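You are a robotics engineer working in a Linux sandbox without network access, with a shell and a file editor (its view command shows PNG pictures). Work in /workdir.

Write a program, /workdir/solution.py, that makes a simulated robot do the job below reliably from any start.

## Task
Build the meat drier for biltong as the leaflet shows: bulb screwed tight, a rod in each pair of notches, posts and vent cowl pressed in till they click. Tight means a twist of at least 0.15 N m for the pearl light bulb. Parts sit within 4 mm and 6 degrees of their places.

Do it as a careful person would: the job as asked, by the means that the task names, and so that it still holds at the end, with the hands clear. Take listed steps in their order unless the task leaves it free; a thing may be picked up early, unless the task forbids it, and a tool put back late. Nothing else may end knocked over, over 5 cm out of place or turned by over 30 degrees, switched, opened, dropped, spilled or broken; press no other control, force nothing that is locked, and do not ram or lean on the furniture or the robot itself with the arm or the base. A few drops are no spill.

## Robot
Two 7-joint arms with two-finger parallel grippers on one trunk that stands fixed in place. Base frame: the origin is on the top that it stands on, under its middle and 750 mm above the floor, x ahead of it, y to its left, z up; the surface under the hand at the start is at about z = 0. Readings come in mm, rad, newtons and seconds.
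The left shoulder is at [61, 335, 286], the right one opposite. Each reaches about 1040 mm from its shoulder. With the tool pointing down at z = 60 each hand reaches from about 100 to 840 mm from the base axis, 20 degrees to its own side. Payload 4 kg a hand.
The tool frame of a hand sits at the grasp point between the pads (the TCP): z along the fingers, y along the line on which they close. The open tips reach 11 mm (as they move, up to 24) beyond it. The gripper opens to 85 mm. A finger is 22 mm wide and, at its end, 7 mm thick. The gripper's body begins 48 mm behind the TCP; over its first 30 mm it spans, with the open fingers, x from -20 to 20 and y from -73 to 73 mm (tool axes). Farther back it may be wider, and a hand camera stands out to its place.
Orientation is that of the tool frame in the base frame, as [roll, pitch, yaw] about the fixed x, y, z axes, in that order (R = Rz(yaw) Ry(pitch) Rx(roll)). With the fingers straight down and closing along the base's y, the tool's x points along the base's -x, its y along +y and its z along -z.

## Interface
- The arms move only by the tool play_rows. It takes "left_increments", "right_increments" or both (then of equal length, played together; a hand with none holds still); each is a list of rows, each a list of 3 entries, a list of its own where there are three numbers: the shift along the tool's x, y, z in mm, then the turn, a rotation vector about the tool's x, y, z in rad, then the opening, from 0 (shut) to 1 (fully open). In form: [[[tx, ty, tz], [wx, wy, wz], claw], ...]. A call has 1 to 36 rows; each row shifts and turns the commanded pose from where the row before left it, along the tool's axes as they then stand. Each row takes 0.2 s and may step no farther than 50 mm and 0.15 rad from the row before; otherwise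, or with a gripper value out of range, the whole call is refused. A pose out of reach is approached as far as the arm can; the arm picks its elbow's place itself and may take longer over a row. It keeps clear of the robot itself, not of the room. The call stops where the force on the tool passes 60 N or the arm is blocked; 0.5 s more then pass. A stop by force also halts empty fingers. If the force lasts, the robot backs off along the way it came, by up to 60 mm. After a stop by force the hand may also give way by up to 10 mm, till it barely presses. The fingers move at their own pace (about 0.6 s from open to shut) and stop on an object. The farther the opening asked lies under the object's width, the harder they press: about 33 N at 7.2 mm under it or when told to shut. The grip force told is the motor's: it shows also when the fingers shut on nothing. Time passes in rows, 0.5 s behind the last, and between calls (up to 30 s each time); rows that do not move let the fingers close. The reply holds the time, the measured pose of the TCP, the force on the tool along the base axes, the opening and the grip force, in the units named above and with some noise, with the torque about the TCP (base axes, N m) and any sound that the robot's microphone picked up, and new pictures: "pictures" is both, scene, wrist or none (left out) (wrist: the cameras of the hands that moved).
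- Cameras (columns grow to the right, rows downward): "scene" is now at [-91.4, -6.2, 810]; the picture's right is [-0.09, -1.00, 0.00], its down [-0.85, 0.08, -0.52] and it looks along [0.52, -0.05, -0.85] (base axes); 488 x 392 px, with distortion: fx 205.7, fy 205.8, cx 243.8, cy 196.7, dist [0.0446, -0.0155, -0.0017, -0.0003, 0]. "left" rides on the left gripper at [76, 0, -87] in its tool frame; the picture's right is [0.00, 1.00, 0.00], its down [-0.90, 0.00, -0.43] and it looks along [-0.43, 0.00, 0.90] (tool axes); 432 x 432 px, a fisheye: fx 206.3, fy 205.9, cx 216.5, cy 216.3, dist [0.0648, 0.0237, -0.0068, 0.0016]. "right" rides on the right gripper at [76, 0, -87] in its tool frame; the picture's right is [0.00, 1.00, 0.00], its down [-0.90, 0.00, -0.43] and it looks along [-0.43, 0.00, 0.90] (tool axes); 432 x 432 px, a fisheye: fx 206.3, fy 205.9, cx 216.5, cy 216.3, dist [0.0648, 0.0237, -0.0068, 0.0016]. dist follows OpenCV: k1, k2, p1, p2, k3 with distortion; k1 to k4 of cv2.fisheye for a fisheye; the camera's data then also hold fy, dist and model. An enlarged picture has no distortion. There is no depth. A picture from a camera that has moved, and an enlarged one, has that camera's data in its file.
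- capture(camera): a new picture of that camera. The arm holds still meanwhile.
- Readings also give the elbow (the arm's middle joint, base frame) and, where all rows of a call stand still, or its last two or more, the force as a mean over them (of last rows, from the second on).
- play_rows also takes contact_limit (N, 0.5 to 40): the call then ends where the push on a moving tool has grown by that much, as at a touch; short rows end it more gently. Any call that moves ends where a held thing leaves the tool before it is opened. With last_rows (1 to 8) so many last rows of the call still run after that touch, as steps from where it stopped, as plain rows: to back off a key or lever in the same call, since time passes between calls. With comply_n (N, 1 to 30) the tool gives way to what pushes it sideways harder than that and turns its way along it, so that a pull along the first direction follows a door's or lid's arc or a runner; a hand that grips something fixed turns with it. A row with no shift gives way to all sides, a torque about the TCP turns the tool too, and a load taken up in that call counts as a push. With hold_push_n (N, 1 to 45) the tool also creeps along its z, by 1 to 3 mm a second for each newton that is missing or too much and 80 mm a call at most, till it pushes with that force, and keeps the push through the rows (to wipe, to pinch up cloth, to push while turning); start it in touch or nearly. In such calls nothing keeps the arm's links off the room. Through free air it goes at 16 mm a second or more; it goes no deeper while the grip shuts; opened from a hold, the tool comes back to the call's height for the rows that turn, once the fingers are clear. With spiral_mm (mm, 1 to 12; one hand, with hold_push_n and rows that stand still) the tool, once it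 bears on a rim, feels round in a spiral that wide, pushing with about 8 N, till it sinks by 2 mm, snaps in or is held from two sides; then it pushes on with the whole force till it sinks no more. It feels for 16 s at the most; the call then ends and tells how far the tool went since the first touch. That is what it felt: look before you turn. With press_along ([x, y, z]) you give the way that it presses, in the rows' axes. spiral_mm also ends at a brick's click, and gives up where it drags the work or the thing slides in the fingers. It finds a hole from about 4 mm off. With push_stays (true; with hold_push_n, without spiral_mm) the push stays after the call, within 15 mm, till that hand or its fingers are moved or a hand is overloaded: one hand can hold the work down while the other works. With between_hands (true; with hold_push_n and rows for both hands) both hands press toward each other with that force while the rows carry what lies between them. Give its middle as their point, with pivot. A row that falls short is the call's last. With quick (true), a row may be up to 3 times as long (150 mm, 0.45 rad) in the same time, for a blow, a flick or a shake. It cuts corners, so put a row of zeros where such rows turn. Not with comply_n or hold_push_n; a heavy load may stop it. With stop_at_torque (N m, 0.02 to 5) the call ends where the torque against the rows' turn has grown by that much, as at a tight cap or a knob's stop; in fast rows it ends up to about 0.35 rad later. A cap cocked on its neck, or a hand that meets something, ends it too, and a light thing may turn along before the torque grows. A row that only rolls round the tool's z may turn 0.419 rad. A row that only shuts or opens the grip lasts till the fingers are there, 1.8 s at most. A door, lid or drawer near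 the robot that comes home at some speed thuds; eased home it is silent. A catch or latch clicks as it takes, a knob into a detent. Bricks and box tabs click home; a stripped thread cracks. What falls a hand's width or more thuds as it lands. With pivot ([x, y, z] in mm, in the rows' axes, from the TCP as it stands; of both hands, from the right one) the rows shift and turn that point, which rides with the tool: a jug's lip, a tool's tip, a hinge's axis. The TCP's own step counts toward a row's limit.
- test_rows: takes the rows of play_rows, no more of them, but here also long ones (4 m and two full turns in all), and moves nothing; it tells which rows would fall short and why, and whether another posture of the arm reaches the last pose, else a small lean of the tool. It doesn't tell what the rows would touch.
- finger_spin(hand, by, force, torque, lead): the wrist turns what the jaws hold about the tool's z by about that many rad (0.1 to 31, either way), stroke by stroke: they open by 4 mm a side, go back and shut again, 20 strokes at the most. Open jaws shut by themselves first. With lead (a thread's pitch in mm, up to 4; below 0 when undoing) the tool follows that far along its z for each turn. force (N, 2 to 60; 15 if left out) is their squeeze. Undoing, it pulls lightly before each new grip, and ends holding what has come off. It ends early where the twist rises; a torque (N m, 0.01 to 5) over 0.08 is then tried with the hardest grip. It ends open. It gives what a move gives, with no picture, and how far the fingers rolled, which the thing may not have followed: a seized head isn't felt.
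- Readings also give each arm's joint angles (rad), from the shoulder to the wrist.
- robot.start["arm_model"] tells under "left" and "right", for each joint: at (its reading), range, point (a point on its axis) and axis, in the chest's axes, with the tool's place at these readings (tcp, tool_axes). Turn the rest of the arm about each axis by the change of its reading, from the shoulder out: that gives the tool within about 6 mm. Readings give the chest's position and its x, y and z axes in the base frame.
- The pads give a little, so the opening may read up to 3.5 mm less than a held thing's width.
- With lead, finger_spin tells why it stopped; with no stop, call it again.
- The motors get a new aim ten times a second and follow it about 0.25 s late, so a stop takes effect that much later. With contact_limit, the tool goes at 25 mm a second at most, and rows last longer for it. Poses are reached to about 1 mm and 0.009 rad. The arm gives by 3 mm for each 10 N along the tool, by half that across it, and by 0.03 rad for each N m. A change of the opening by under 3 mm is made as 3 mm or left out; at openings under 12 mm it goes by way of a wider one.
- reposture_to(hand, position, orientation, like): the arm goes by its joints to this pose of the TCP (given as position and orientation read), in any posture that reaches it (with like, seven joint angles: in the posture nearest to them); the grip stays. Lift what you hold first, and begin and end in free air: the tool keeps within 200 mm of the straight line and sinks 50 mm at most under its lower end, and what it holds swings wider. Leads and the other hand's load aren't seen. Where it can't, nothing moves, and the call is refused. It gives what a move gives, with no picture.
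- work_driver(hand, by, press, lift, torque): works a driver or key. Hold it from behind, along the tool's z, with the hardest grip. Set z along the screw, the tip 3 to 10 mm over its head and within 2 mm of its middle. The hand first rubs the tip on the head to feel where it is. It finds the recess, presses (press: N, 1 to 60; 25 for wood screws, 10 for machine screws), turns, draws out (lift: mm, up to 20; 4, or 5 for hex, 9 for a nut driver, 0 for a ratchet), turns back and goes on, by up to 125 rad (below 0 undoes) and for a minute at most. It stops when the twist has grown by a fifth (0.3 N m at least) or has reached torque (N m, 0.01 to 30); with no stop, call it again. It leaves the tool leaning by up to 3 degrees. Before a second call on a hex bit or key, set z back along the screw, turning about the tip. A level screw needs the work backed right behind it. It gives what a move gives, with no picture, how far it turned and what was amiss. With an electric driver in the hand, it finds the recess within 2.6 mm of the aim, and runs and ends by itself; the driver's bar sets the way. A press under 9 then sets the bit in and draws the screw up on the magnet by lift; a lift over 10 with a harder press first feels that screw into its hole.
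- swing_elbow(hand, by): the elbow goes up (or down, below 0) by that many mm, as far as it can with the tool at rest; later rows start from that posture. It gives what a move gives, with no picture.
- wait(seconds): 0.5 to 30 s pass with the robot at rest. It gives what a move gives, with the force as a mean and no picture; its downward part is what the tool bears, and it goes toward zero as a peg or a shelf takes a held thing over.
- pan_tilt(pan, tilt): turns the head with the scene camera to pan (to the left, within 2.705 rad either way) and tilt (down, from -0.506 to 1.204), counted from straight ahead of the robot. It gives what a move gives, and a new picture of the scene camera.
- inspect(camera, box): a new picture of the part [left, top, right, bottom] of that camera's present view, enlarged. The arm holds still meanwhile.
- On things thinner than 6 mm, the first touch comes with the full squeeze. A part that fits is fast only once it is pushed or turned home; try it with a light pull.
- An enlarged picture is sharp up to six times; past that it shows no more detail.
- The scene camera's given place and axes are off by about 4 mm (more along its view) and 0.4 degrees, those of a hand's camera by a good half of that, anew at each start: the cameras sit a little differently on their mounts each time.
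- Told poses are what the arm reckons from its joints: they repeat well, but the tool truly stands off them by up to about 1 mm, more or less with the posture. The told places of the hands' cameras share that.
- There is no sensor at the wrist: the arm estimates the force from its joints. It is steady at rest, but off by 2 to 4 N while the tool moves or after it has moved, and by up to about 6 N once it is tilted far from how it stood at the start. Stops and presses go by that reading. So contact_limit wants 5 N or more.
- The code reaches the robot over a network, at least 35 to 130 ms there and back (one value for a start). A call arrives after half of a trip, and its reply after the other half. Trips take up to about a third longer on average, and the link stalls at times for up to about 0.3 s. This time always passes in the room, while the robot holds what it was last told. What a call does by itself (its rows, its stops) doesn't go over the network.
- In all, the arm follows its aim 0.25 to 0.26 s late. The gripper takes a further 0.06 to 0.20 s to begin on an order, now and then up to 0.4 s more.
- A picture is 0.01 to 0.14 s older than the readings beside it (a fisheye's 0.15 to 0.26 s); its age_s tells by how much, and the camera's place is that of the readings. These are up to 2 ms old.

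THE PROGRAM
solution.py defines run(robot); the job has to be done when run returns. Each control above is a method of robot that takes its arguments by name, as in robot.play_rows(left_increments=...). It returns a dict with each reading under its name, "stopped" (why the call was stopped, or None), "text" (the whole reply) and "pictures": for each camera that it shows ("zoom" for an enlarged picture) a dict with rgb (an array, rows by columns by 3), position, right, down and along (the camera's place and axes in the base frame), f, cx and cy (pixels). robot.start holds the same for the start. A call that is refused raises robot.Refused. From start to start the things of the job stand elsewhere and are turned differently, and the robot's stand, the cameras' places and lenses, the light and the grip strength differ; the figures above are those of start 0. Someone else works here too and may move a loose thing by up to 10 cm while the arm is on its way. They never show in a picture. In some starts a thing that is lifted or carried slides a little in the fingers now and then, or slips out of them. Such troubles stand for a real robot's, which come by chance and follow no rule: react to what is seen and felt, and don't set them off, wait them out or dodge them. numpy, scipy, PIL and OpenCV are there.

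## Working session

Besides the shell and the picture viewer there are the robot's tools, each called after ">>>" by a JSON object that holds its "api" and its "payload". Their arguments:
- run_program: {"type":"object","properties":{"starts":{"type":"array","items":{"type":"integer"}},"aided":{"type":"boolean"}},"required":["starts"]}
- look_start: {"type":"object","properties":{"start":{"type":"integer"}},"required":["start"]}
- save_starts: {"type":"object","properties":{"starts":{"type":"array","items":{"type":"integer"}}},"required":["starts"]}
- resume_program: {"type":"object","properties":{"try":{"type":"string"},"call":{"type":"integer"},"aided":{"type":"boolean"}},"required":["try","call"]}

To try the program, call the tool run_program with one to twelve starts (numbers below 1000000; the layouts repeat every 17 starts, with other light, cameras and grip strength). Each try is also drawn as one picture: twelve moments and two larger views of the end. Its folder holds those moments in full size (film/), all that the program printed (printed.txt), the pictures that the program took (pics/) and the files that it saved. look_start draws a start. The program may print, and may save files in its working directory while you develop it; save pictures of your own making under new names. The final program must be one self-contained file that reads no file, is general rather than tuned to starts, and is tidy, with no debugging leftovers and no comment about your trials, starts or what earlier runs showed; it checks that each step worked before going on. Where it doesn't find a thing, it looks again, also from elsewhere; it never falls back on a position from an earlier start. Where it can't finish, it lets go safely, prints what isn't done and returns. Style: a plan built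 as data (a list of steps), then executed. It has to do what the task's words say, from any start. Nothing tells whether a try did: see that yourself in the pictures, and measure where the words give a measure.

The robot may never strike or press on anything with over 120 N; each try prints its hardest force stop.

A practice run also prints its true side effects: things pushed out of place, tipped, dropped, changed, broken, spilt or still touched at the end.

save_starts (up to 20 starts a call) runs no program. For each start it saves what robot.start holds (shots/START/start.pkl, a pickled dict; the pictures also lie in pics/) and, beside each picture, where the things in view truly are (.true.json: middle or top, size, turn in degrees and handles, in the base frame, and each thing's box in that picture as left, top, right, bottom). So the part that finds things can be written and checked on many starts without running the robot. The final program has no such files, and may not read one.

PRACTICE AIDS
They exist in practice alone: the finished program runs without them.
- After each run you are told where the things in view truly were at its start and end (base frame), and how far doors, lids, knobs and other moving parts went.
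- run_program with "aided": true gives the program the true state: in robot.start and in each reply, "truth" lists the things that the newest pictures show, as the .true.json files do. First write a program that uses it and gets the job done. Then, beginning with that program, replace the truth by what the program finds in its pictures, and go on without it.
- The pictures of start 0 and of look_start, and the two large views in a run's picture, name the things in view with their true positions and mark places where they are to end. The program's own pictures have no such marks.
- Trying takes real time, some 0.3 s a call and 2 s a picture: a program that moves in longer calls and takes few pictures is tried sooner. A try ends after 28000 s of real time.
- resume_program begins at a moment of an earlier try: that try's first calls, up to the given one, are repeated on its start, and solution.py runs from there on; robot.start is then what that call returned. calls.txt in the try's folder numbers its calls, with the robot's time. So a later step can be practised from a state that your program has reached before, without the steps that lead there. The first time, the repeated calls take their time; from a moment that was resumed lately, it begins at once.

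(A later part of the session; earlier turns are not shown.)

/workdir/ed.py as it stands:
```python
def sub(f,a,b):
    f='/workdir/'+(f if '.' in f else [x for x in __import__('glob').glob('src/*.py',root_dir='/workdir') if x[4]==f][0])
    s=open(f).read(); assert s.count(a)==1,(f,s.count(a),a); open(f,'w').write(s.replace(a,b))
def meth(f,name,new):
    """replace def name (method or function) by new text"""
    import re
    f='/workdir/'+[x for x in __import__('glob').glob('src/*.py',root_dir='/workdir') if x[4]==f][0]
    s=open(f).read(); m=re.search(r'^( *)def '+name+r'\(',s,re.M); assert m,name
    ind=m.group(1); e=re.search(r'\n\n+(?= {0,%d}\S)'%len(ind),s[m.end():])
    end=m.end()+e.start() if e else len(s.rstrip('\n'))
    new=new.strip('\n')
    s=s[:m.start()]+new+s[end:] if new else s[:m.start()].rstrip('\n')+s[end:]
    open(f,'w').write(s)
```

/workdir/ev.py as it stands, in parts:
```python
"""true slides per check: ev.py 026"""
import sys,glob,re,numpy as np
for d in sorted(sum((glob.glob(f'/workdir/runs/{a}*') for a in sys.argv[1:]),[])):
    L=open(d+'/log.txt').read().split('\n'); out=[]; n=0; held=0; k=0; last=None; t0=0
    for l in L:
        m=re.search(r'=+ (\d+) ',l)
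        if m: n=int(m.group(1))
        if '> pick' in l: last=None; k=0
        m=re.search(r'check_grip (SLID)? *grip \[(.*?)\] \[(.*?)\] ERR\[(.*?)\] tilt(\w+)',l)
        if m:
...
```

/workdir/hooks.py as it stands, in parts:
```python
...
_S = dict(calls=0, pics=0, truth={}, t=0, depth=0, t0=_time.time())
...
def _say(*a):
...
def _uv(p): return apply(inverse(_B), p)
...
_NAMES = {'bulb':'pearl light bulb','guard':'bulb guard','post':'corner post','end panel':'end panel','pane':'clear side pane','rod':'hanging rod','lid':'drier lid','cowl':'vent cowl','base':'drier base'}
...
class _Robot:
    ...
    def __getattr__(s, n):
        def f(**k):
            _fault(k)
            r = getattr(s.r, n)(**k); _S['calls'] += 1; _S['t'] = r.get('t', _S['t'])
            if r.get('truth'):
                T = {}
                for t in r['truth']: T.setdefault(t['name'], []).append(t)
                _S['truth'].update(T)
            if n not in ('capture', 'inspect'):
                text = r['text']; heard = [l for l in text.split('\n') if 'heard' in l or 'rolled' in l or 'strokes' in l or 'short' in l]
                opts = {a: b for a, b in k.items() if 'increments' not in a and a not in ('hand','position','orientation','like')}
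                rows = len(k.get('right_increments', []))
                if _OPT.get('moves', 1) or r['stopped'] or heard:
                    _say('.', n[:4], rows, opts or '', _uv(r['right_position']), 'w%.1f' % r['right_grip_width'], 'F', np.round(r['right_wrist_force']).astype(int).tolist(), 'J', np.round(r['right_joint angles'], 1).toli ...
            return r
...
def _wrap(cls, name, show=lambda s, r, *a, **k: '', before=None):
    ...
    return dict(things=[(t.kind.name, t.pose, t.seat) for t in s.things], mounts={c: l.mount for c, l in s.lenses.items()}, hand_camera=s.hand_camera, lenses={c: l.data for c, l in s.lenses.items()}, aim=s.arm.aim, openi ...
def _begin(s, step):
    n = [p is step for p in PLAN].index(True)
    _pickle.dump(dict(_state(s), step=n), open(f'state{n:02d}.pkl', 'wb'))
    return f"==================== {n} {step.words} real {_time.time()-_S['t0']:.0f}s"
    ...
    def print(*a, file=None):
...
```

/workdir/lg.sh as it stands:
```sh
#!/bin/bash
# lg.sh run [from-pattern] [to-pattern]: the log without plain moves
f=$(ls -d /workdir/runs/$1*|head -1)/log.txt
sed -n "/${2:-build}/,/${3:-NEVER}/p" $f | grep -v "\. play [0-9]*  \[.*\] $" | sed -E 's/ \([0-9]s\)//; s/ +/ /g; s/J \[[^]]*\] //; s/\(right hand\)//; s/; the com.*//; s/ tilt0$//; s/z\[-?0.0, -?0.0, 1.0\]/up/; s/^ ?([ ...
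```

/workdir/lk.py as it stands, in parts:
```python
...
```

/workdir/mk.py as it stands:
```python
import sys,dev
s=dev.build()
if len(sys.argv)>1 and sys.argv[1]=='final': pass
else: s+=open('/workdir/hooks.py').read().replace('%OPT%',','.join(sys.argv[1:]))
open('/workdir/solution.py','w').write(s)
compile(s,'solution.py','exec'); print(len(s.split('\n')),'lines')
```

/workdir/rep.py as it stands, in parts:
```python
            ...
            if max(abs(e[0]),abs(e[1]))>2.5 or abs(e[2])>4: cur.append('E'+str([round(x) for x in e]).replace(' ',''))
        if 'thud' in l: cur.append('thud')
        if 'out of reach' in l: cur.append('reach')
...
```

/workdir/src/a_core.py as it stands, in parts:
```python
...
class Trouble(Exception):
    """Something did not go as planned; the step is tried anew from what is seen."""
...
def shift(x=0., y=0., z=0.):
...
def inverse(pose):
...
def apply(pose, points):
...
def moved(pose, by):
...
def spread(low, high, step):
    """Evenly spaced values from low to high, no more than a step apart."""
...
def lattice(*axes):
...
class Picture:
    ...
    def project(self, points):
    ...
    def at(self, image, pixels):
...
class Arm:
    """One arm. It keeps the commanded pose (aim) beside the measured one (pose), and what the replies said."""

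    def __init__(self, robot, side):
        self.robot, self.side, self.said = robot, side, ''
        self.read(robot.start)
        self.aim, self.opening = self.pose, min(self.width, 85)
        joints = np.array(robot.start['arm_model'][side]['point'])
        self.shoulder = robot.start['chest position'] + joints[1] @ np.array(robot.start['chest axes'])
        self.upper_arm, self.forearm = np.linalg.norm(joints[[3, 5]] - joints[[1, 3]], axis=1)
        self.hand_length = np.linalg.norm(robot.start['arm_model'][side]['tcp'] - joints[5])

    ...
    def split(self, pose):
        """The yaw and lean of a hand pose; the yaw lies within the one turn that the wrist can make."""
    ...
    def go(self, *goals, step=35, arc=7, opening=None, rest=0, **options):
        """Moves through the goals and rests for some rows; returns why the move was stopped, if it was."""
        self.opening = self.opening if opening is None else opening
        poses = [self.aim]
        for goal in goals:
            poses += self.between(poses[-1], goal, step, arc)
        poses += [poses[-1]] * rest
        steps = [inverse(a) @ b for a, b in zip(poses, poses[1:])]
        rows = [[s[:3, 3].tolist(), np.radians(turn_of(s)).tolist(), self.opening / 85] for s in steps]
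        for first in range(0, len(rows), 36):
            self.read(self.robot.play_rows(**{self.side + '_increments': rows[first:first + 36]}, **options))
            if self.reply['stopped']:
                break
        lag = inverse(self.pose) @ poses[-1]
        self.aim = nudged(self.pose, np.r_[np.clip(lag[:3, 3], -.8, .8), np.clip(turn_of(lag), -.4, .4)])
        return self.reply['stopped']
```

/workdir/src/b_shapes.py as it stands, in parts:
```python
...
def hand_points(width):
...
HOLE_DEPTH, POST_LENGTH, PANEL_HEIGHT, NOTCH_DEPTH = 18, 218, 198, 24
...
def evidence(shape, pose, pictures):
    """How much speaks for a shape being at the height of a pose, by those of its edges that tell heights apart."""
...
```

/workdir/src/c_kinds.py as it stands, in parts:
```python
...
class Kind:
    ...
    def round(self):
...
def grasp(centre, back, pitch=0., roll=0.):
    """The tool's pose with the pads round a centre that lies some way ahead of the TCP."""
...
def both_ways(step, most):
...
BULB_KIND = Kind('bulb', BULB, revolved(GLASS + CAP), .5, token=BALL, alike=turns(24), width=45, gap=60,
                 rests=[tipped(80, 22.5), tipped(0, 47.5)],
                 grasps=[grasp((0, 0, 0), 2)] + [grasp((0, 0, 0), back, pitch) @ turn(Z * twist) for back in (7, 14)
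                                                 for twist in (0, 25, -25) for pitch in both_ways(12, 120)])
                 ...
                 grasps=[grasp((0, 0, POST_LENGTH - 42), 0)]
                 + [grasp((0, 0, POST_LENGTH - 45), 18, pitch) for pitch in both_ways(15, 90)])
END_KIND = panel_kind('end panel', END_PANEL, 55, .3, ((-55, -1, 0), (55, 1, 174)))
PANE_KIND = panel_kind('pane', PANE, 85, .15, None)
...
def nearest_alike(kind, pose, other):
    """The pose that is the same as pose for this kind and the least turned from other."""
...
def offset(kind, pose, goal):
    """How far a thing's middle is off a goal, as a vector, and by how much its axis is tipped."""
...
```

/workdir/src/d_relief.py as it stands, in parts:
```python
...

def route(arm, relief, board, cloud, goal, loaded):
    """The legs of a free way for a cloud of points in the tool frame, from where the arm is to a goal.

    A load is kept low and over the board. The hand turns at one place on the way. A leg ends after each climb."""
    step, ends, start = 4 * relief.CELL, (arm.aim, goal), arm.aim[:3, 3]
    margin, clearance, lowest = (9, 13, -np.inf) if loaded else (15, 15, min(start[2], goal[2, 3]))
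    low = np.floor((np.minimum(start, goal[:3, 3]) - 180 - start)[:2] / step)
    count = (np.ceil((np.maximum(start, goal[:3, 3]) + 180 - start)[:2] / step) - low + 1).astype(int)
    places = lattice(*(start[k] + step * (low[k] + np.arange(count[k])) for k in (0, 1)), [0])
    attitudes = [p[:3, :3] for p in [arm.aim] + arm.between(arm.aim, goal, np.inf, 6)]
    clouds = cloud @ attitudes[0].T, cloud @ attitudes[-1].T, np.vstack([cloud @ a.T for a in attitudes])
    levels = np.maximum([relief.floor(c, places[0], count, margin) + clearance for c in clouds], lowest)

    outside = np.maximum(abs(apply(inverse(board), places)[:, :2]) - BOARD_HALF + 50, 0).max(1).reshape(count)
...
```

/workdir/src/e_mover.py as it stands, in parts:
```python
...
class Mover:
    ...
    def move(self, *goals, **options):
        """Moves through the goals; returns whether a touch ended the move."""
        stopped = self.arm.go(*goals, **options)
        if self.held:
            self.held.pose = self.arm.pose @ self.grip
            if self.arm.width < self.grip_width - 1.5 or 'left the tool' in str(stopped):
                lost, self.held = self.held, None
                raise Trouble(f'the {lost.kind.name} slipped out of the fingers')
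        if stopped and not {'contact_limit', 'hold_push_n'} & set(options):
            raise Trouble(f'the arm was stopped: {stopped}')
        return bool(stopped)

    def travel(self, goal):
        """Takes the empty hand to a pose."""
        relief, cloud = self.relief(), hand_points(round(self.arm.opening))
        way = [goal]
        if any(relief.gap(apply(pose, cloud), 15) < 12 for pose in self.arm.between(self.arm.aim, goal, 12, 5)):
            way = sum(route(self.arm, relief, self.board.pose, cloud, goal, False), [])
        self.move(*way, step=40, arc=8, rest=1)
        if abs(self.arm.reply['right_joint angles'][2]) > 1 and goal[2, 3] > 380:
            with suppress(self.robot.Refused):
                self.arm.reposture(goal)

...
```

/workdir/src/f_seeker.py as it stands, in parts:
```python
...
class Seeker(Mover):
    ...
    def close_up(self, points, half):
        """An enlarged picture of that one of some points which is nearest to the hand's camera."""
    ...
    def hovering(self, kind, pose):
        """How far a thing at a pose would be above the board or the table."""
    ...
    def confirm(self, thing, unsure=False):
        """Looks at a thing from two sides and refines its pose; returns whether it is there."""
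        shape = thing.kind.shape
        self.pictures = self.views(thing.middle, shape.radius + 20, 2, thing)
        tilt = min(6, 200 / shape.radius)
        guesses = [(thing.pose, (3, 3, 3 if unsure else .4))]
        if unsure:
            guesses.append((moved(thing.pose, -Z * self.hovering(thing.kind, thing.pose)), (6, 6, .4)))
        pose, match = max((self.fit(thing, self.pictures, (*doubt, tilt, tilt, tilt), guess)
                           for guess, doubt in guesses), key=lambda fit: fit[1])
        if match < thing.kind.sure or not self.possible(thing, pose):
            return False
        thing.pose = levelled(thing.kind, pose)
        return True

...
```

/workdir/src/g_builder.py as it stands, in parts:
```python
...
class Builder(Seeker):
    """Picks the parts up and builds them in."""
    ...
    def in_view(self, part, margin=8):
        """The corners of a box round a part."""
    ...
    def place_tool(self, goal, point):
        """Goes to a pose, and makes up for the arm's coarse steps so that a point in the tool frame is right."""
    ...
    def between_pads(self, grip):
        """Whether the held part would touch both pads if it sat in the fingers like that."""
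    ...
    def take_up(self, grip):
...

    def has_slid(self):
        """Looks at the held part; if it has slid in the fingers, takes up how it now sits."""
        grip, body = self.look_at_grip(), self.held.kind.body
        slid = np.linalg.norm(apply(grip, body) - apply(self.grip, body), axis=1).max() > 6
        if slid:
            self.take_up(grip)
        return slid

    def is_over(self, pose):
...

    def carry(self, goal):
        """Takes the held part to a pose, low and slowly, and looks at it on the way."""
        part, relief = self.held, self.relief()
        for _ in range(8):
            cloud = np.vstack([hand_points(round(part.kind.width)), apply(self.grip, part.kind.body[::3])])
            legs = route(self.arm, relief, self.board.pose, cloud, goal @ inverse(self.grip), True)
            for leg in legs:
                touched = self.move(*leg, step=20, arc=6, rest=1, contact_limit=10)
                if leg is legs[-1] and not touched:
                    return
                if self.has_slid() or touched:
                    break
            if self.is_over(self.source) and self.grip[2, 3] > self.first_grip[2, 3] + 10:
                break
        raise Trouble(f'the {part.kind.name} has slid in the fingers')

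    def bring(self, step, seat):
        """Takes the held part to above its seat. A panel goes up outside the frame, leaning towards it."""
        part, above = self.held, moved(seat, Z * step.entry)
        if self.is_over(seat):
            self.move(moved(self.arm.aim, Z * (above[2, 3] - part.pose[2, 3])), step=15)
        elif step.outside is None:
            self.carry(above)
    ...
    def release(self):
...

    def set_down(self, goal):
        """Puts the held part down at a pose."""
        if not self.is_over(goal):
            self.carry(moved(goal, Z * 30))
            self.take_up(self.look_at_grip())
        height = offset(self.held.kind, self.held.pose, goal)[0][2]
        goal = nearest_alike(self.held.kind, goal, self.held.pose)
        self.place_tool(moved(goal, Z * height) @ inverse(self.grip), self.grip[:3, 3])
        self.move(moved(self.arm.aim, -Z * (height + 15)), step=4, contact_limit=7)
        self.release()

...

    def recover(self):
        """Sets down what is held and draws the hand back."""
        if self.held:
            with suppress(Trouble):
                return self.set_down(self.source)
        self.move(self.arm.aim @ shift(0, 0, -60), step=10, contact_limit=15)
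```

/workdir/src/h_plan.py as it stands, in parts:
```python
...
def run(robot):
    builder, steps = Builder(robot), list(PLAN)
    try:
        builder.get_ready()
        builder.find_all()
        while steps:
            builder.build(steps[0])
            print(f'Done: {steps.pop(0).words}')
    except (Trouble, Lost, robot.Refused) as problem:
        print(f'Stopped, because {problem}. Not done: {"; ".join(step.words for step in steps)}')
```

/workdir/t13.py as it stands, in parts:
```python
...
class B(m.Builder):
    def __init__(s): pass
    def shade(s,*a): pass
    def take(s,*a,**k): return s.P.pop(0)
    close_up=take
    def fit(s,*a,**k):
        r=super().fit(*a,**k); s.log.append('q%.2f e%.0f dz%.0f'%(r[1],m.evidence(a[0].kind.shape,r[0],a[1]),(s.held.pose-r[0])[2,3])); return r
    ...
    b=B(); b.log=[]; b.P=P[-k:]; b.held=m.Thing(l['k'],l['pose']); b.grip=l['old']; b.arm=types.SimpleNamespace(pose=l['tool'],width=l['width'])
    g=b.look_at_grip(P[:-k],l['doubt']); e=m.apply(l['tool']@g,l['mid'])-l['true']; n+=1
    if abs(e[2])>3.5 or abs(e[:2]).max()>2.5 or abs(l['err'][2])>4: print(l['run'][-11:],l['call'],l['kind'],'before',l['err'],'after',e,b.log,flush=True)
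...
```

```bash
cd /workdir; cat > e2.py <<'EOF'
from ed import *
sub('c',"""                 + [grasp((0, 0, POST_LENGTH - 45), 18, pitch) for pitch in both_ways(15, 90)])""",
"""                 + [grasp((0, 0, POST_LENGTH - 45), 18, pitch) for pitch in (15, -15, 30, -30)]
                 + [grasp((0, 0, z), 24, -pitch) for z in (175, 145, 115) for pitch in (45, 52, 60, 70, 90)])""")
sub('a',"""        lag = inverse(self.pose) @ poses[-1]
""","""        reached = np.argmin([np.linalg.norm(pose[:3, 3] - self.pose[:3, 3]) for pose in poses])
        self.behind, lag = poses[max(reached - 2, 0)], inverse(self.pose) @ poses[-1]
""")
sub('a',"""self.aim, self.opening = self.pose, min(self.width, 85)""","""self.aim, self.behind, self.opening = self.pose, self.pose, min(self.width, 85)""")
sub('a','''"""One arm. It keeps the commanded pose (aim) beside the measured one (pose), and what the replies said."""''',
'''"""One arm: its measured pose, the commanded one (aim), one it has just passed (behind), what replies said."""''')
sub('d',"def route(arm, relief, board, cloud, goal, loaded):","def route(arm, relief, board, cloud, goal, clearance, loaded):")
sub('d',"margin, clearance, lowest = (9, 13, -np.inf) if loaded else (15, 15, min(start[2], goal[2, 3]))","margin, lowest = (9, -np.inf) if loaded else (15, min(start[2], goal[2, 3]))")
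sub('e',"cloud, goal, False)","cloud, goal, 15, False)")
sub('e',"""            if self.arm.width < self.grip_width - 1.5 or 'left the tool' in str(stopped):
                lost, self.held = self.held, None
                raise Trouble(f'the {lost.kind.name} slipped out of the fingers')
""","""            if self.arm.width < self.arm.opening + 1.2 or 'left the tool' in str(stopped):
                lost, self.held = self.held, None
                raise Trouble(f'the {lost.kind.name} slipped out of the fingers')
            if self.arm.width < self.grip_width - 1.5:
                self.grip_width = self.arm.width
                raise Trouble(f'the {self.held.kind.name} hangs by the finger tips')
""")
sub('f',"""        guesses = [(thing.pose, (3, 3, 3 if unsure else .4))]
        if unsure:
            guesses.append((moved(thing.pose, -Z * self.hovering(thing.kind, thing.pose)), (6, 6, .4)))
        pose, match = max((self.fit(thing, self.pictures, (*doubt, tilt, tilt, tilt), guess)
                           for guess, doubt in guesses), key=lambda fit: fit[1])
""","""        pose, match = self.fit(thing, self.pictures, (3, 3, 3 if unsure else .4, tilt, tilt, tilt))
        if unsure:
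            lowered = moved(thing.pose, -Z * self.hovering(thing.kind, thing.pose))
            resting, other = self.fit(thing, self.pictures, (6, 6, .4, tilt, tilt, tilt), lowered)
            pose, match = (resting, other) if other > .94 * match else (pose, match)
""")
meth('g','look_at_grip','''
    def pane_depth(self):
        """How far behind the TCP a held pane's edge is, by how wide its tint shows in front of the grey pads."""
        rays = apply(self.arm.pose, lattice(spread(29, 42, .25), np.arange(-6, 6, .04), [-33]))
        picture = self.take(rays)
        red, green, _ = picture.at(cv2.GaussianBlur(picture.rgb, (0, 0), 1), picture.project(rays)).T + 10
        tint = np.median(np.log(green / red).reshape(-1, 300), axis=0)
        band = np.flatnonzero(tint > np.percentile(tint, 35) + .035)
        return 84 - 54 * 3 / (np.ptp(band) * .04) if len(band) > 25 else np.inf

    def look_at_grip(self, pictures=(), doubt=1):
        """How the held part now sits in the fingers, as the cameras show it."""
        part, tool, shape = self.held, self.arm.pose, self.held.kind.shape
        pictures = [*pictures, self.take(self.in_view(part)), self.take(self.in_view(part, 25), 'scene')]
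        first = part.pose
        if part.kind is PANE_KIND:
            pictures.append(self.close_up(apply(part.pose, part.kind.body), 11))
            drop = -apply(self.grip, Z * PANEL_HEIGHT)[2] - self.pane_depth()
            first = moved(first, tool[:3, 2] * min(drop, 35)) if drop > 8 else first
        pivot, roll = tool @ shift(0, 0, 8), 2 if part.kind is BULB_KIND else .2
        tilt = min(15, 30000 / shape.radius ** 2)
        near = np.array([.7 * doubt, .4, doubt, roll, tilt * doubt / 5, roll])
        pose, match = self.fit(part, pictures, near, first, pivot)
        proof = evidence(shape, pose, pictures)
        drops = [moved(pose, Z * (part.pose[2, 3] - pose[2, 3] - by)) for by in spread(0, 51, 1.5)]
        dropped = max(drops, key=lambda guess: evidence(shape, guess, pictures))
        for guess, wide, gain in ((dropped, near, -.03), (moved(first, -Z * 8), (2, .4, 8, roll, tilt * doubt, roll), .04)):
            other, better = self.fit(part, pictures, wide, guess, pivot)
            more = evidence(shape, other, pictures)
            shown = more > max(proof, 15) + 15 and better > match + gain or better > match + .12
            if shown and self.between_pads(inverse(tool) @ other):
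                pose, match, proof = other, better, more
        return inverse(tool) @ (pose if match > part.kind.sure / 2 else first)
''')
meth('g','has_slid','''
    def has_slid(self, doubt=1):
        """Looks at the held part; if it has slid in the fingers, takes up how it now sits."""
        grip, body = self.look_at_grip((), doubt), self.held.kind.body
        slid = np.linalg.norm(apply(grip, body) - apply(self.grip, body), axis=1).max() > 6
        if slid:
            self.take_up(grip)
        return slid
''')
meth('g','carry','''
    def carry(self, goal):
        """Takes the held part to a pose, low and slowly, and looks at it on the way.

        After a touch it backs off, and goes on higher unless the part is seen to hang lower."""
        part, relief, clearance = self.held, self.relief(), 13
        for _ in range(8):
            cloud = np.vstack([hand_points(round(part.kind.width)), apply(self.grip, part.kind.body[::3])])
            legs = route(self.arm, relief, self.board.pose, cloud, goal @ inverse(self.grip), clearance, True)
            for leg in legs:
                if self.move(*leg, step=20, arc=6, rest=1, contact_limit=10):
                    self.move(moved(self.arm.behind, Z * 8), step=10, rest=1, contact_limit=15)
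                    clearance += 0 if self.has_slid(3) else 14
                    break
                if leg is legs[-1]:
                    return
                if self.has_slid():
                    break
            if self.is_over(self.source) and self.grip[2, 3] > self.first_grip[2, 3] + 10:
                raise Trouble(f'the {part.kind.name} has slid in the fingers')
        raise Trouble(f'the {part.kind.name} does not get through')
''')
meth('g','set_down','''
    def lower(self, most):
        """Lowers the held part until it touches, and lets go of it there."""
        self.move(moved(self.arm.aim, -Z * most), step=4, contact_limit=7)
        self.release()

    def set_down(self, goal):
        """Puts the held part down at a pose."""
        if not self.is_over(goal):
            self.carry(moved(goal, Z * 30))
            self.take_up(self.look_at_grip())
        height = offset(self.held.kind, self.held.pose, goal)[0][2]
        goal = nearest_alike(self.held.kind, goal, self.held.pose)
        self.place_tool(moved(goal, Z * height) @ inverse(self.grip), self.grip[:3, 3])
        self.lower(height + 15)
''')
meth('g','recover','''
    def recover(self):
        """Puts what is held back, or else down where it is, and draws the hand back."""
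        for _ in range(2):
            with suppress(Trouble):
                if self.held:
                    self.has_slid(2)
                    return self.set_down(self.source)
        with suppress(Trouble):
            if self.held:
                return self.lower(self.hovering(self.held.kind, self.held.pose) + 15)
        self.move(self.arm.aim @ shift(0, 0, -60), step=10, contact_limit=15)
''')
sub('h',"""        print(f'Stopped, because {problem}. Not done: {"; ".join(step.words for step in steps)}')""",
"""        print(f'Stopped, because {problem}. Not done: {"; ".join(step.words for step in steps)}')
    with suppress(Trouble, robot.Refused):
        builder.clear_off()""")
sub('g',"""        self.move(self.arm.aim @ shift(0, 0, -60), step=10, contact_limit=15)
""","""        self.move(self.arm.aim @ shift(0, 0, -60), step=10, contact_limit=15)

    def clear_off(self):
        \"\"\"Leaves the hand empty and well above everything.\"\"\"
        if self.held:
            self.recover()
        self.move(moved(self.arm.aim, Z * max(400 - self.arm.aim[2, 3], 0)), step=20, contact_limit=15)
""")
# hooks: note what the other worker moves
sub('hooks.py',"""                _S['truth'].update(T)
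""","""                b = _S.get('builder'); seen = _S.setdefault('seen', {})
                for name, ts in T.items():
                    for t in ts:
                        c = np.array(t['centre']); old = seen.setdefault(name, [])
                        if not any(np.linalg.norm(c - o) < 4 for o in old):
                            mine = b and _S.get('busy') and _NAMES.get(_S['busy']) == name
                            if old and not mine and len(old) >= {'corner post': 4, 'end panel': 2, 'clear side pane': 2, 'hanging rod': 3}.get(name, 1):
                                o = min(old, key=lambda o: np.linalg.norm(c - o)); _say('MOVED', name, _uv(o), '->', _uv(c))
                            old.append(c)
                _S['truth'].update(T)
""")
sub('hooks.py',"""def _begin(s, step):
""","""_wrap(Builder, 'pane_depth', lambda s, r: f'{r:.0f}')
_move = Builder.move
def _moving(s, *a, **k):
    if s.held: _S['busy'] = s.held.kind.name
    return _move(s, *a, **k)
Builder.move = _moving
def _begin(s, step):
    _S['busy'] = None
""")
sub('rep.py',"""        if 'thud' in l:""","""        if 'MOVED' in l: cur.append('MOVED '+l.split('MOVED')[1].split('[')[0].split()[-1])
        if "'contact_limit': 10}" in l and 'TOUCH' in l: cur.append('touch')
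        if 'thud' in l:""")
EOF
python3 e2.py; sed -i 's/^    close_up=take/    close_up=take\n    def pane_depth(s): return 33/' t13.py; python3 t13.py all '028*'; python3 mk.py
```

```text
/028_start0 203 post before [ 1. -0. 34.] after [ 0. -0.  1.] ['q0.54 e-33 dz-0', 'q0.61 e91 dz32', 'q0.61 e91 dz32']
/028_start0 314 end panel before [-0. -2. 21.] after [-0. -0.  0.] ['q0.17 e-89 dz1', 'q0.68 e198 dz20', 'q0.68 e201 dz20']
/028_start0 380 pane before [ 1. -1.  1.] after [ 1.  1. -5.] ['q0.51 e75 dz5', 'q0.51 e47 dz6', 'q0.52 e129 dz-2']
/028_start0 412 pane before [ 0. -2.  1.] after [ 0. -0.  4.] ['q0.55 e104 dz-4', 'q0.55 e110 dz-3', 'q0.48 e42 dz-6']
/028_start0 559 lid before [-0. -1.  5.] after [ 0. -0.  0.] ['q0.71 e845 dz5', 'q0.74 e895 dz5', 'q0.72 e871 dz5']
028_start13 172 post before [-1.  0. 15.] after [-1. -0.  1.] ['q0.68 e16 dz-1', 'q0.71 e170 dz14', 'q0.70 e168 dz14']
028_start15 145 post before [-1. -0. 37.] after [-1. -0.  0.] ['q0.63 e0 dz-1', 'q0.66 e61 dz37', 'q0.56 e-57 dz24']
84
1721 lines
```

>>> {"api": "run_program", "payload": {"starts": [1,3,6,8,9,11], "aided": true}}

```text
start 1: the program ran to its end; ended at 1282 s after 736 calls; force stops 0; side effects: none; picture: runs/030_start1/film.png
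truly, at the start (base frame, mm): bulb guard middle [598.0, -371.0, 59.0], turned 135.0 degrees; end panel middle [285.0, 19.0, 111.0], turned 135.0 degrees; clear side pane middle [203.0, 101.0, 111.0], turned 135.0 degrees; end panel middle [246.0, 58.0, 111.0], turned 135.0 degrees; clear side pane middle [161.0, 143.0, 111.0], turned 135.0 degrees; hanging rod middle [527.0, -52.0, 28.0], turned 135.0 degrees; hanging rod middle [557.0, -22.0, 28.0], turned 135.0 degrees; hanging rod middle [587.0, 7.0, 28.0], turned 135.0 degrees; drier lid middle [752.0, -273.0, 29.0], turned -47.0 degrees; pearl light bulb middle [582.0, -287.0, 31.0], turned 22.0 degrees; corner post middle [410.0, 156.0, 121.0], turned 135.0 degrees; corner post middle [370.0, 195.0, 121.0], turned 135.0 degrees; corner post middle [331.0, 235.0, 121.0], turned 135.0 degrees; corner post middle [291.0, 274.0, 121.0], turned 135.0 degrees; vent cowl middle [668.0, -442.0, 28.0], turned 135.0 degrees; meat drier leaflet middle [430.0, -483.0, 133.0], turned 130.0 degrees
truly, at the end (base frame, mm): bulb guard middle [438.0, -140.0, 87.0], turned 143.0 degrees; end panel middle [376.0, -76.0, 139.0], turned 135.0 degrees; clear side pane middle [396.0, -182.0, 139.0], turned -135.0 degrees; end panel middle [503.0, -204.0, 139.0], turned 134.0 degrees; clear side pane middle [481.0, -98.0, 139.0], turned -135.0 degrees; hanging rod middle [463.0, -119.0, 218.0], turned 135.0 degrees; hanging rod middle [440.0, -140.0, 218.0], turned 135.0 degrees; hanging rod middle [416.0, -162.0, 218.0], turned 135.0 degrees; drier lid middle [439.0, -142.0, 248.0], turned -45.0 degrees; pearl light bulb middle [439.0, -141.0, 83.0], turned -59.0 degrees; corner post middle [545.0, -162.0, 131.0], turned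 135.0 degrees; corner post middle [459.0, -247.0, 131.0], turned 135.0 degrees; corner post middle [418.0, -34.0, 131.0], turned 134.0 degrees; corner post middle [333.0, -119.0, 131.0], turned 135.0 degrees; vent cowl middle [439.0, -142.0, 270.0], turned 139.0 degrees; drier base middle [439.0, -141.0, 40.0], turned 135.0 degrees
Stopped, because the cowl could not be built in. Not done: press in the vent cowl
real 921s cpu 116s calls 736 pics 307

start 3: the program ran to its end; ended at 1404 s after 844 calls; force stops 1, the hardest at 60 N; side effects: none; picture: runs/030_start3/film.png
truly, at the start (base frame, mm): bulb guard middle [659.0, -379.0, 59.0], turned -135.0 degrees; end panel middle [285.0, 19.0, 111.0], turned 135.0 degrees; clear side pane middle [203.0, 101.0, 111.0], turned 135.0 degrees; end panel middle [246.0, 58.0, 111.0], turned 135.0 degrees; clear side pane middle [161.0, 143.0, 111.0], turned 135.0 degrees; hanging rod middle [527.0, -52.0, 28.0], turned 135.0 degrees; hanging rod middle [557.0, -23.0, 28.0], turned 135.0 degrees; hanging rod middle [587.0, 7.0, 28.0], turned 135.0 degrees; drier lid middle [780.0, -245.0, 29.0], turned -57.0 degrees; pearl light bulb middle [305.0, -260.0, 19.0], turned -146.0 degrees; corner post middle [410.0, 156.0, 121.0], turned 135.0 degrees; corner post middle [371.0, 195.0, 121.0], turned 135.0 degrees; corner post middle [331.0, 235.0, 121.0], turned 135.0 degrees; corner post middle [291.0, 274.0, 121.0], turned 135.0 degrees; vent cowl middle [698.0, -465.0, 28.0], turned 55.0 degrees; drier base middle [438.0, -141.0, 40.0], turned 135.0 degrees
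truly, at the end (base frame, mm): bulb guard middle [439.0, -142.0, 87.0], turned -136.0 degrees; end panel middle [285.0, 19.0, 111.0], turned 135.0 degrees; clear side pane middle [203.0, 101.0, 111.0], turned 135.0 degrees; end panel middle [246.0, 58.0, 111.0], turned 135.0 degrees; clear side pane middle [161.0, 143.0, 111.0], turned 135.0 degrees; hanging rod middle [527.0, -52.0, 28.0], turned 135.0 degrees; hanging rod middle [557.0, -23.0, 28.0], turned 135.0 degrees; hanging rod middle [587.0, 7.0, 28.0], turned 135.0 degrees; drier lid middle [780.0, -245.0, 29.0], turned -57.0 degrees; pearl light bulb middle [438.0, -141.0, 83.0], turned -106.0 degrees; corner post middle [545.0, -163.0, 131.0], turned 135.0 degrees; corner post middle [460.0, -247.0, 131.0], turned 135.0 degrees; corner post middle [330.0, 235.0, 121.0], turned 136.0 degrees; corner post middle [291.0, 274.0, 121.0], turned 135.0 degrees; vent cowl middle [698.0, -465.0, 28.0], turned 55.0 degrees
press in post 3: the post does not go in
press in post 3: the post does not go in
press in post 3: the post has slid in the fingers
press in post 3: the post does not go in
press in post 3: the post does not go in
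press in post 3: the arm was stopped: stopped in row 3 (right hand): the force on the tool passed its limit at 60 N (the readings are from after the stop); the commanded pose is now the measured one
press in post 3: the post does not get through
press in post 3: the post does not get through
press in post 3: the post does not get through
Stopped, because the post could not be built in. Not done: press in post 3; press in post 4; slide in end panel 1; slide in end panel 2; slide in clear pane 1; slide in clear pane 2; lay rod 1 in its notches; lay rod 2 in its notches; lay rod 3 in its notches; set the lid on the posts; press in the vent cowl
real 1062s cpu 135s calls 844 pics 396

start 6: the program ran to its end; ended at 1263 s after 740 calls; force stops 0; side effects: none; picture: runs/030_start6/film.png
truly, at the start (base frame, mm): bulb guard middle [608.0, -393.0, 59.0], turned -54.0 degrees; end panel middle [285.0, 19.0, 111.0], turned 135.0 degrees; clear side pane middle [203.0, 101.0, 111.0], turned 135.0 degrees; end panel middle [246.0, 58.0, 111.0], turned 135.0 degrees; clear side pane middle [161.0, 143.0, 111.0], turned 135.0 degrees; hanging rod middle [527.0, -52.0, 28.0], turned 135.0 degrees; hanging rod middle [557.0, -22.0, 28.0], turned 135.0 degrees; hanging rod middle [587.0, 7.0, 28.0], turned 135.0 degrees; drier lid middle [732.0, -272.0, 29.0], turned 135.0 degrees; pearl light bulb middle [552.0, -276.0, 31.0], turned -62.0 degrees; corner post middle [410.0, 156.0, 121.0], turned 135.0 degrees; corner post middle [370.0, 195.0, 121.0], turned 135.0 degrees; corner post middle [331.0, 235.0, 121.0], turned 135.0 degrees; corner post middle [291.0, 274.0, 121.0], turned 135.0 degrees; vent cowl middle [702.0, -463.0, 28.0],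 turned 49.0 degrees; meat drier leaflet middle [433.0, -447.0, 133.0], turned 135.0 degrees
truly, at the end (base frame, mm): bulb guard middle [439.0, -142.0, 87.0], turned -55.0 degrees; end panel middle [375.0, -78.0, 139.0], turned 135.0 degrees; clear side pane middle [397.0, -185.0, 139.0], turned 45.0 degrees; end panel middle [503.0, -205.0, 139.0], turned 135.0 degrees; clear side pane middle [481.0, -100.0, 139.0], turned -134.0 degrees; hanging rod middle [462.0, -120.0, 218.0], turned 135.0 degrees; hanging rod middle [440.0, -141.0, 218.0], turned 135.0 degrees; hanging rod middle [417.0, -164.0, 218.0], turned 135.0 degrees; drier lid middle [437.0, -142.0, 248.0], turned 135.0 degrees; pearl light bulb middle [438.0, -142.0, 83.0], turned -77.0 degrees; corner post middle [544.0, -163.0, 131.0], turned 135.0 degrees; corner post middle [460.0, -248.0, 131.0], turned 135.0 degrees; corner post middle [417.0, -36.0, 131.0], turned 136.0 degrees; corner post middle [332.0, -121.0, 131.0], turned 135.0 degrees; vent cowl middle [437.0, -142.0, 270.0], turned 48.0 degrees; drier base middle [438.0, -142.0, 40.0], turned 135.0 degrees
slide in clear pane 2: the pane has slid in the fingers
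Stopped, because the cowl could not be built in. Not done: press in the vent cowl
real 920s cpu 117s calls 739 pics 313

start 8: the program ran to its end; ended at 216 s after 117 calls; force stops 0; side effects: none; picture: runs/030_start8/film.png
truly, at the start (base frame, mm): bulb guard middle [615.0, -345.0, 59.0], turned -153.0 degrees; end panel middle [285.0, 19.0, 111.0], turned 135.0 degrees; clear side pane middle [203.0, 101.0, 111.0], turned 135.0 degrees; end panel middle [246.0, 58.0, 111.0], turned 135.0 degrees; clear side pane middle [161.0, 143.0, 111.0], turned 135.0 degrees; hanging rod middle [527.0, -52.0, 28.0], turned 135.0 degrees; hanging rod middle [557.0, -22.0, 28.0], turned 135.0 degrees; hanging rod middle [587.0, 7.0, 28.0], turned 135.0 degrees; drier lid middle [732.0, -272.0, 29.0], turned 135.0 degrees; pearl light bulb middle [563.0, -291.0, 31.0], turned 79.0 degrees; corner post middle [410.0, 156.0, 121.0], turned 135.0 degrees; corner post middle [370.0, 195.0, 121.0], turned 135.0 degrees; corner post middle [331.0, 235.0, 121.0], turned 135.0 degrees; corner post middle [291.0, 274.0, 121.0], turned 135.0 degrees; vent cowl middle [714.0, -435.0, 28.0], turned 123.0 degrees; drier base middle [438.0, -141.0, 40.0], turned 135.0 degrees
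truly, at the end (base frame, mm): bulb guard middle [615.0, -345.0, 59.0], turned -153.0 degrees; end panel middle [285.0, 19.0, 111.0], turned 135.0 degrees; clear side pane middle [203.0, 101.0, 111.0], turned 135.0 degrees; end panel middle [246.0, 58.0, 111.0], turned 135.0 degrees; clear side pane middle [161.0, 143.0, 111.0], turned 135.0 degrees; hanging rod middle [527.0, -52.0, 28.0], turned 135.0 degrees; hanging rod middle [557.0, -22.0, 28.0], turned 135.0 degrees; hanging rod middle [587.0, 7.0, 28.0], turned 135.0 degrees; drier lid middle [732.0, -272.0, 29.0], turned 135.0 degrees; pearl light bulb middle [563.0, -291.0, 31.0], turned 79.0 degrees; corner post middle [410.0, 156.0, 121.0], turned 135.0 degrees; corner post middle [370.0, 195.0, 121.0], turned 135.0 degrees; corner post middle [331.0, 235.0, 121.0], turned 135.0 degrees; corner post middle [291.0, 274.0, 121.0], turned 135.0 degrees; vent cowl middle [714.0, -435.0, 28.0], turned 123.0 degrees; meat drier leaflet middle [460.0, -474.0, 133.0], turned 136.0 degrees
screw in the bulb: the bulb is no longer where it was
screw in the bulb: the bulb is no longer where it was
screw in the bulb: the bulb is no longer where it was
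screw in the bulb: the bulb is no longer where it was
screw in the bulb: the bulb is no longer where it was
screw in the bulb: the bulb is no longer where it was
screw in the bulb: the bulb is no longer where it was
screw in the bulb: the bulb is no longer where it was
screw in the bulb: the bulb is no longer where it was
Stopped, because the bulb could not be built in. Not done: screw in the bulb; set the guard over the bulb; press in post 1; press in post 2; press in post 3; press in post 4; slide in end panel 1; slide in end panel 2; slide in clear pane 1; slide in clear pane 2; lay rod 1 in its notches; lay rod 2 in its notches; lay rod 3 in its notches; set the lid on the posts; press in the vent cowl
real 233s cpu 64s calls 117 pics 54

start 9: the program ran to its end; ended at 1150 s after 596 calls; force stops 0; side effects: none; picture: runs/030_start9/film.png
truly, at the start (base frame, mm): bulb guard middle [598.0, -371.0, 59.0], turned 135.0 degrees; end panel middle [285.0, 19.0, 111.0], turned 135.0 degrees; clear side pane middle [203.0, 101.0, 111.0], turned 135.0 degrees; end panel middle [246.0, 58.0, 111.0], turned 135.0 degrees; clear side pane middle [161.0, 143.0, 111.0], turned 135.0 degrees; hanging rod middle [527.0, -52.0, 28.0], turned 135.0 degrees; hanging rod middle [557.0, -22.0, 28.0], turned 135.0 degrees; hanging rod middle [587.0, 7.0, 28.0], turned 135.0 degrees; drier lid middle [778.0, -281.0, 29.0], turned 32.0 degrees; pearl light bulb middle [578.0, -262.0, 31.0], turned 31.0 degrees; corner post middle [410.0, 156.0, 121.0], turned 135.0 degrees; corner post middle [370.0, 195.0, 121.0], turned 135.0 degrees; corner post middle [331.0, 235.0, 121.0], turned 135.0 degrees; corner post middle [291.0, 274.0, 121.0],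 turned 135.0 degrees; vent cowl middle [668.0, -442.0, 28.0], turned 135.0 degrees; meat drier leaflet middle [443.0, -448.0, 133.0], turned 134.0 degrees
truly, at the end (base frame, mm): bulb guard middle [439.0, -139.0, 87.0], turned 135.0 degrees; end panel middle [376.0, -75.0, 139.0], turned 135.0 degrees; clear side pane middle [395.0, -182.0, 139.0], turned -135.0 degrees; end panel middle [502.0, -203.0, 139.0], turned 135.0 degrees; clear side pane middle [481.0, -98.0, 139.0], turned -135.0 degrees; hanging rod middle [462.0, -117.0, 218.0], turned 135.0 degrees; hanging rod middle [439.0, -138.0, 218.0], turned 135.0 degrees; hanging rod middle [417.0, -161.0, 218.0], turned 135.0 degrees; drier lid middle [438.0, -139.0, 248.0], turned -45.0 degrees; pearl light bulb middle [438.0, -140.0, 83.0], turned -44.0 degrees; corner post middle [544.0, -162.0, 131.0], turned 135.0 degrees; corner post middle [459.0, -246.0, 131.0], turned 134.0 degrees; corner post middle [418.0, -33.0, 131.0], turned 135.0 degrees; corner post middle [332.0, -118.0, 131.0], turned 135.0 degrees; vent cowl middle [438.0, -139.0, 270.0], turned 140.0 degrees; drier base middle [438.0, -140.0, 40.0], turned 135.0 degrees
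real 812s cpu 102s calls 595 pics 266

start 11: the program ran to its end; ended at 1133 s after 596 calls; force stops 0; side effects: none; picture: runs/030_start11/film.png
truly, at the start (base frame, mm): bulb guard middle [637.0, -183.0, 59.0], turned 49.0 degrees; end panel middle [285.0, 19.0, 111.0], turned 135.0 degrees; clear side pane middle [203.0, 101.0, 111.0], turned 135.0 degrees; end panel middle [246.0, 58.0, 111.0], turned 135.0 degrees; clear side pane middle [161.0, 143.0, 111.0], turned 135.0 degrees; hanging rod middle [527.0, -52.0, 28.0], turned 135.0 degrees; hanging rod middle [557.0, -22.0, 28.0], turned 135.0 degrees; hanging rod middle [587.0, 7.0, 28.0], turned 135.0 degrees; drier lid middle [784.0, -295.0, 29.0], turned -32.0 degrees; pearl light bulb middle [547.0, -277.0, 31.0], turned 18.0 degrees; corner post middle [410.0, 156.0, 121.0], turned 135.0 degrees; corner post middle [370.0, 195.0, 121.0], turned 135.0 degrees; corner post middle [331.0, 235.0, 121.0], turned 135.0 degrees; corner post middle [291.0, 274.0, 121.0], turned 135.0 degrees; vent cowl middle [679.0, -465.0, 28.0], turned -158.0 degrees; drier base middle [438.0, -141.0, 40.0], turned 135.0 degrees
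truly, at the end (base frame, mm): bulb guard middle [440.0, -141.0, 87.0], turned 52.0 degrees; end panel middle [376.0, -77.0, 139.0], turned 135.0 degrees; clear side pane middle [398.0, -184.0, 139.0], turned 45.0 degrees; end panel middle [504.0, -204.0, 139.0], turned 135.0 degrees; clear side pane middle [483.0, -99.0, 139.0], turned 45.0 degrees; hanging rod middle [461.0, -118.0, 218.0], turned 135.0 degrees; hanging rod middle [441.0, -140.0, 218.0], turned 135.0 degrees; hanging rod middle [417.0, -162.0, 218.0], turned 135.0 degrees; drier lid middle [439.0, -141.0, 248.0], turned -45.0 degrees; pearl light bulb middle [439.0, -141.0, 83.0], turned -37.0 degrees; corner post middle [545.0, -162.0, 131.0], turned 135.0 degrees; corner post middle [460.0, -247.0, 131.0], turned 135.0 degrees; corner post middle [418.0, -35.0, 131.0], turned 135.0 degrees; corner post middle [333.0, -120.0, 131.0], turned 135.0 degrees; vent cowl middle [439.0, -141.0, 270.0], turned -154.0 degrees; drier base middle [439.0, -141.0, 40.0], turned 135.0 degrees
real 819s cpu 105s calls 596 pics 268
```

```bash
cd /workdir; python3 rep.py 030 500; python3 ev.py 030; grep -h MOVED runs/030*/log.txt | head -20; ./lg.sh 030_start1 "= 14 " | sed -n 1,45p
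```

```text
030_start1 done 14 3:E[0,1,17],touch,E[0,1,18],E[0,0,16],slid | 6:slid | 8:E[1,0,5] | 9:E[0,5,1] | 13:MOVED cowl | 14:seek,repick,repick,repick,repick,repick,repick,repick,repick,Stopped, because the cowl could not be built in. Not done: p
030_start3 done 4 0:seek,slid,again | 4:slid,E[-3,0,16],touch,slid,again,again,again,again,"the post does not go in",repick,again,again,again,again,"the post does not go in",E[0,0,4],repick,slid,"the post has slid in the fingers",repick,again,again,again,again,"the post does not go in",repick,again,E[-1,0,4],again,E[-1,0,4],again,again,"the post does not go in",repick,slid,"the force on the tool passed its limit at 60 N (the readings",E[-1,0,-5],touch,slid,touch,touch,repick,touch,touch,touch,touch,touch,touch,to
030_start6 done 14 3:slid | 4:slid,E[0,-1,-6] | 8:slid,E[1,0,6] | 9:slid,"the pane has slid in the fingers",E[1,0,4],repick,E[-3,-2,4],slid,again | 14:repick,repick,repick,repick,repick,repick,repick,repick,Stopped, because the cowl could not be built in. Not done: p
030_start8 done 0 0:"the bulb is no longer where it was","the bulb is no longer where it was",repick,"the bulb is no longer where it was",repick,"the bulb is no longer where it was",repick,"the bulb is no longer where it was",repick,"the bulb is no longer where it was",repick,"the bulb is no longer where it was",repick,"the bulb is no longer where it was",repick,"the bulb is no longer where it was",Stopped, because the bulb could not be built in. Not done: s,reach
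030_start9 done 15 0:reach
030_start11 done 15 
030_start1 61 checks
    step3 chk1 call174 dz=? z=193 err=[0, 1, 17] rot=0.8
    step3 chk2 call178 dz=-1 z=192 err=[0, 1, 18] rot=0.7
    step3 chk3 call181 dz=-1 z=192 err=[0, 0, 16] rot=0.6
    step3 chk4 call186 SLID dz=0 z=192 err=[0, 0, 1] rot=0.8
    step6 chk2 call280 SLID dz=12 z=178 err=[0, 0, -1] rot=0.5
    step8 chk6 call392 dz=-1 z=168 err=[1, 0, 5] rot=0.3
    step9 chk1 call422 dz=? z=166 err=[0, 5, 1] rot=0.2
030_start11 56 checks
030_start3 127 checks
    step0 chk4 call96 SLID dz=0 z=9 err=[-2, 1, 1] rot=-54.5
    step4 chk2 call240 SLID dz=11 z=188 err=[-3, 0, 16] rot=7.4
    step4 chk3 call244 SLID dz=0 z=188 err=[0, 0, 0] rot=7.7
    step4 chk9 call366 dz=0 z=177 err=[0, 0, 4] rot=-0.2
    step4 chk1 call390 SLID dz=? z=194 err=[0, 0, 0] rot=-0.1
    step4 chk5 call507 dz=0 z=177 err=[-1, 0, 4] rot=0.1
    step4 chk6 call514 dz=0 z=177 err=[-1, 0, 4] rot=0.4
    step4 chk4 call573 SLID dz=-1 z=177 err=[0, 0, 1] rot=2.5
    step4 chk5 call576 dz=-5 z=172 err=[-1, 0, -5] rot=4.3
030_start6 61 checks
    step3 chk2 call172 SLID dz=12 z=188 err=[0, -1, 2] rot=2.5
    step4 chk3 call213 SLID dz=-1 z=176 err=[0, -1, -6] rot=0.5
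    step8 chk6 call376 SLID dz=0 z=164 err=[1, 0, 6] rot=1.1
    step9 chk1 call405 SLID dz=? z=191 err=[1, 0, 3] rot=0.3
    step9 chk2 call409 dz=0 z=191 err=[1, 0, 4] rot=0.8
    step9 chk6 call458 SLID dz=0 z=166 err=[0, 0, 4] rot=1.3
030_start8 0 checks
030_start9 56 checks
 559 1013.3    MOVED vent cowl [-375.   115.8   28. ] -> [-302.2   72.7   28. ]
586 > build ==================== 14 press in the vent cowl real 779s
590 < fit #338 COWL q-0.00 [-376.2 116.9 13. ] z[0.09, -0.07, 0.99] h-135.8 ERR[-72.6 43.1 0.4]
590 > seek cowl
596 < fit #339 COWL q0.85 [-300.1 72.1 14. ] z[-0.05, 0.02, 1.0] h-134.3 ERR[ 1.4 -0.3 1.5]
596 < fit #340 COWL q0.11 [-176. 123. 11.3] z[-0.12, 0.01, 0.99] h-135.6 ERR[124.4 50.5 -1.3]
596 < fit #341 COWL q0.10 [-401.1 256.6 -0.7] z[-0.17, 0.11, 0.98] h-135.6 ERR[-101.6 185.7 -13.5]
596 < fit #342 COWL q0.07 [-513.4 124.8 0.3] z[0.08, 0.02, 1.0] h-132.2 ERR[-210. 52.4 -12.3]
596 < fit #343 COWL q0.05 [-466.3 50.6 -1.1] z[0.03, 0.03, 1.0] h-135.1 ERR[-163.6 -21.6 -13.6]
596 < detect cowl 1 [-300.1 72.1 14. ] z[-0.05, 0.02, 1.0] h-134.3 ERR[ 1.4 -0.3 1.5]
600 < fit #344 COWL q0.70 [-302.1 72.4 15.6] up h-132.5 ERR[ 0.1 -0.3 3.1]
600 < fit #345 COWL q0.70 [-302. 72.4 15.2] z[-0.01, 0.0, 1.0] h-128.6 ERR[ 0.1 -0.2 2.7]
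600 < seek 
600 < choose [0.1, 0.0, 13.0, 4.0]
600 > pick 
603 < fit #346 COWL q0.69 [-303.1 71.2 15.3] up h-293.6 ERR[-0.9 -1.4 2.8]
605 . play 5 {'cl': 10} [-302.9 71.4 47.7] w77.1 F [1, -2, 2] 
606 > bring 
607 . play 2 {'cl': 10} [-303.2 71.1 59. ] w55.1 F [1, -2, -2] 
609 < fit #347 COWL q0.51 [-302.8 72.8 24.1] z[-0.02, -0.02, 1.0] h-294.0 ERR[-0.1 -0.8 1.6]
609 < fit #348 COWL q0.52 [-302.7 73.3 23.7] z[-0.02, -0.03, 1.0] h-293.9 ERR[-0.1 -0.6 1.2]
609 < fit #349 COWL q0.51 [-302.8 73. 23.9] z[-0.02, -0.02, 1.0] h-294.0 ERR[-0.1 -0.7 1.4]
609 < look_at_grip check_grip grip [-1.6 0.6 34.9] [-0. -1.2 -0. ] ERR[-0.1 -0.8 1.6]
610 . play 22 {'cl': 10} [-224.5 59.9 295.6] w55.1 F [1, -1, -2] 
612 < fit #350 COWL q0.54 [-224.5 61.4 261.1] z[-0.01, -0.02, 1.0] h-300.7 ERR[-0.2 -0.2 1.6] tilt1
612 < fit #351 COWL q0.55 [-224.5 61.7 260.9] z[-0.01, -0.02, 1.0] h-300.7 ERR[-0.2 -0. 1.4] tilt1
612 < fit #352 COWL q0.50 [-224.9 60.8 261.7] up h-300.7 ERR[-0.4 -0.6 2.2] tilt1
612 < look_at_grip check_grip grip [-1.2 0.7 34.5] [ 0. -0.9 0. ] ERR[-0.2 -0.2 1.6] tilt1
613 . play 9 {'cl': 10} [-100.2 59. 312.3] w55.1 F [0, -2, -3] 
615 < fit #353 COWL q0.60 [-99.9 61.8 277. ] z[-0.02, -0.04, 1.0] h-300.6 ERR[-0.9 0.6 1.5] tilt1
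615 < fit #354 COWL q0.60 [-100. 61.9 277. ] z[-0.02, -0.04, 1.0] h-300.6 ERR[-1. 0.6 1.5] tilt1
615 < fit #355 COWL q0.60 [-99.9 61.9 277. ] z[-0.02, -0.04, 1.0] h-300.6 ERR[-0.9 0.6 1.5] tilt1
615 < look_at_grip check_grip grip [-2.4 1.1 35.3] [-0.1 -2.1 -0. ] ERR[-0.9 0.6 1.5] tilt1
616 . play 8 {'cl': 10} [ 0.1 65.2 305.3] w55.1 F [0, -1, 0] 
616 > insert 
618 < fit #356 TOP q0.39 [ 0.2 66.2 40.4] up h-0.3 ERR[-0.2 0.6 14.4]
620 < fit #357 COWL q0.51 [ 0.4 65.9 271.3] up h-300.5 ERR[-0.8 -0.4 1.8]
620 < fit #358 COWL q0.53 [ 0.5 66.1 271.1] z[-0.01, -0.0, 1.0] h-300.5 ERR[-0.8 -0.2 1.6]
620 < fit #359 COWL q0.51 [ 0.3 65.8 271.4] z[-0.0, 0.01, 1.0] h-300.6 ERR[-0.9 -0.4 1.9]
620 < look_at_grip check_grip grip [-0.7 0.3 34. ] [-0. 0.2 -0. ] ERR[-0.8 -0.4 1.8]
623 . play 9 {'cl': 7} [ -0.1 64.8 291.4] w55.1 F [0, -1, 3] stopped in row 7 : TOUCH
623 < insert height 3.1
624 . play 9 {'hold_push_n': 25} [ -0.3 64.5 290.4] w55.1 F [-3, -1, 25] heard: snap
624 < press True height 2.1
624 > release 
630 < fit #360 COWL q0.62 [ 1.1 66.7 257.2] z[-0.06, 0.01, 1.0] h-305.3 ERR[-0.3 1.2 2.7]
```

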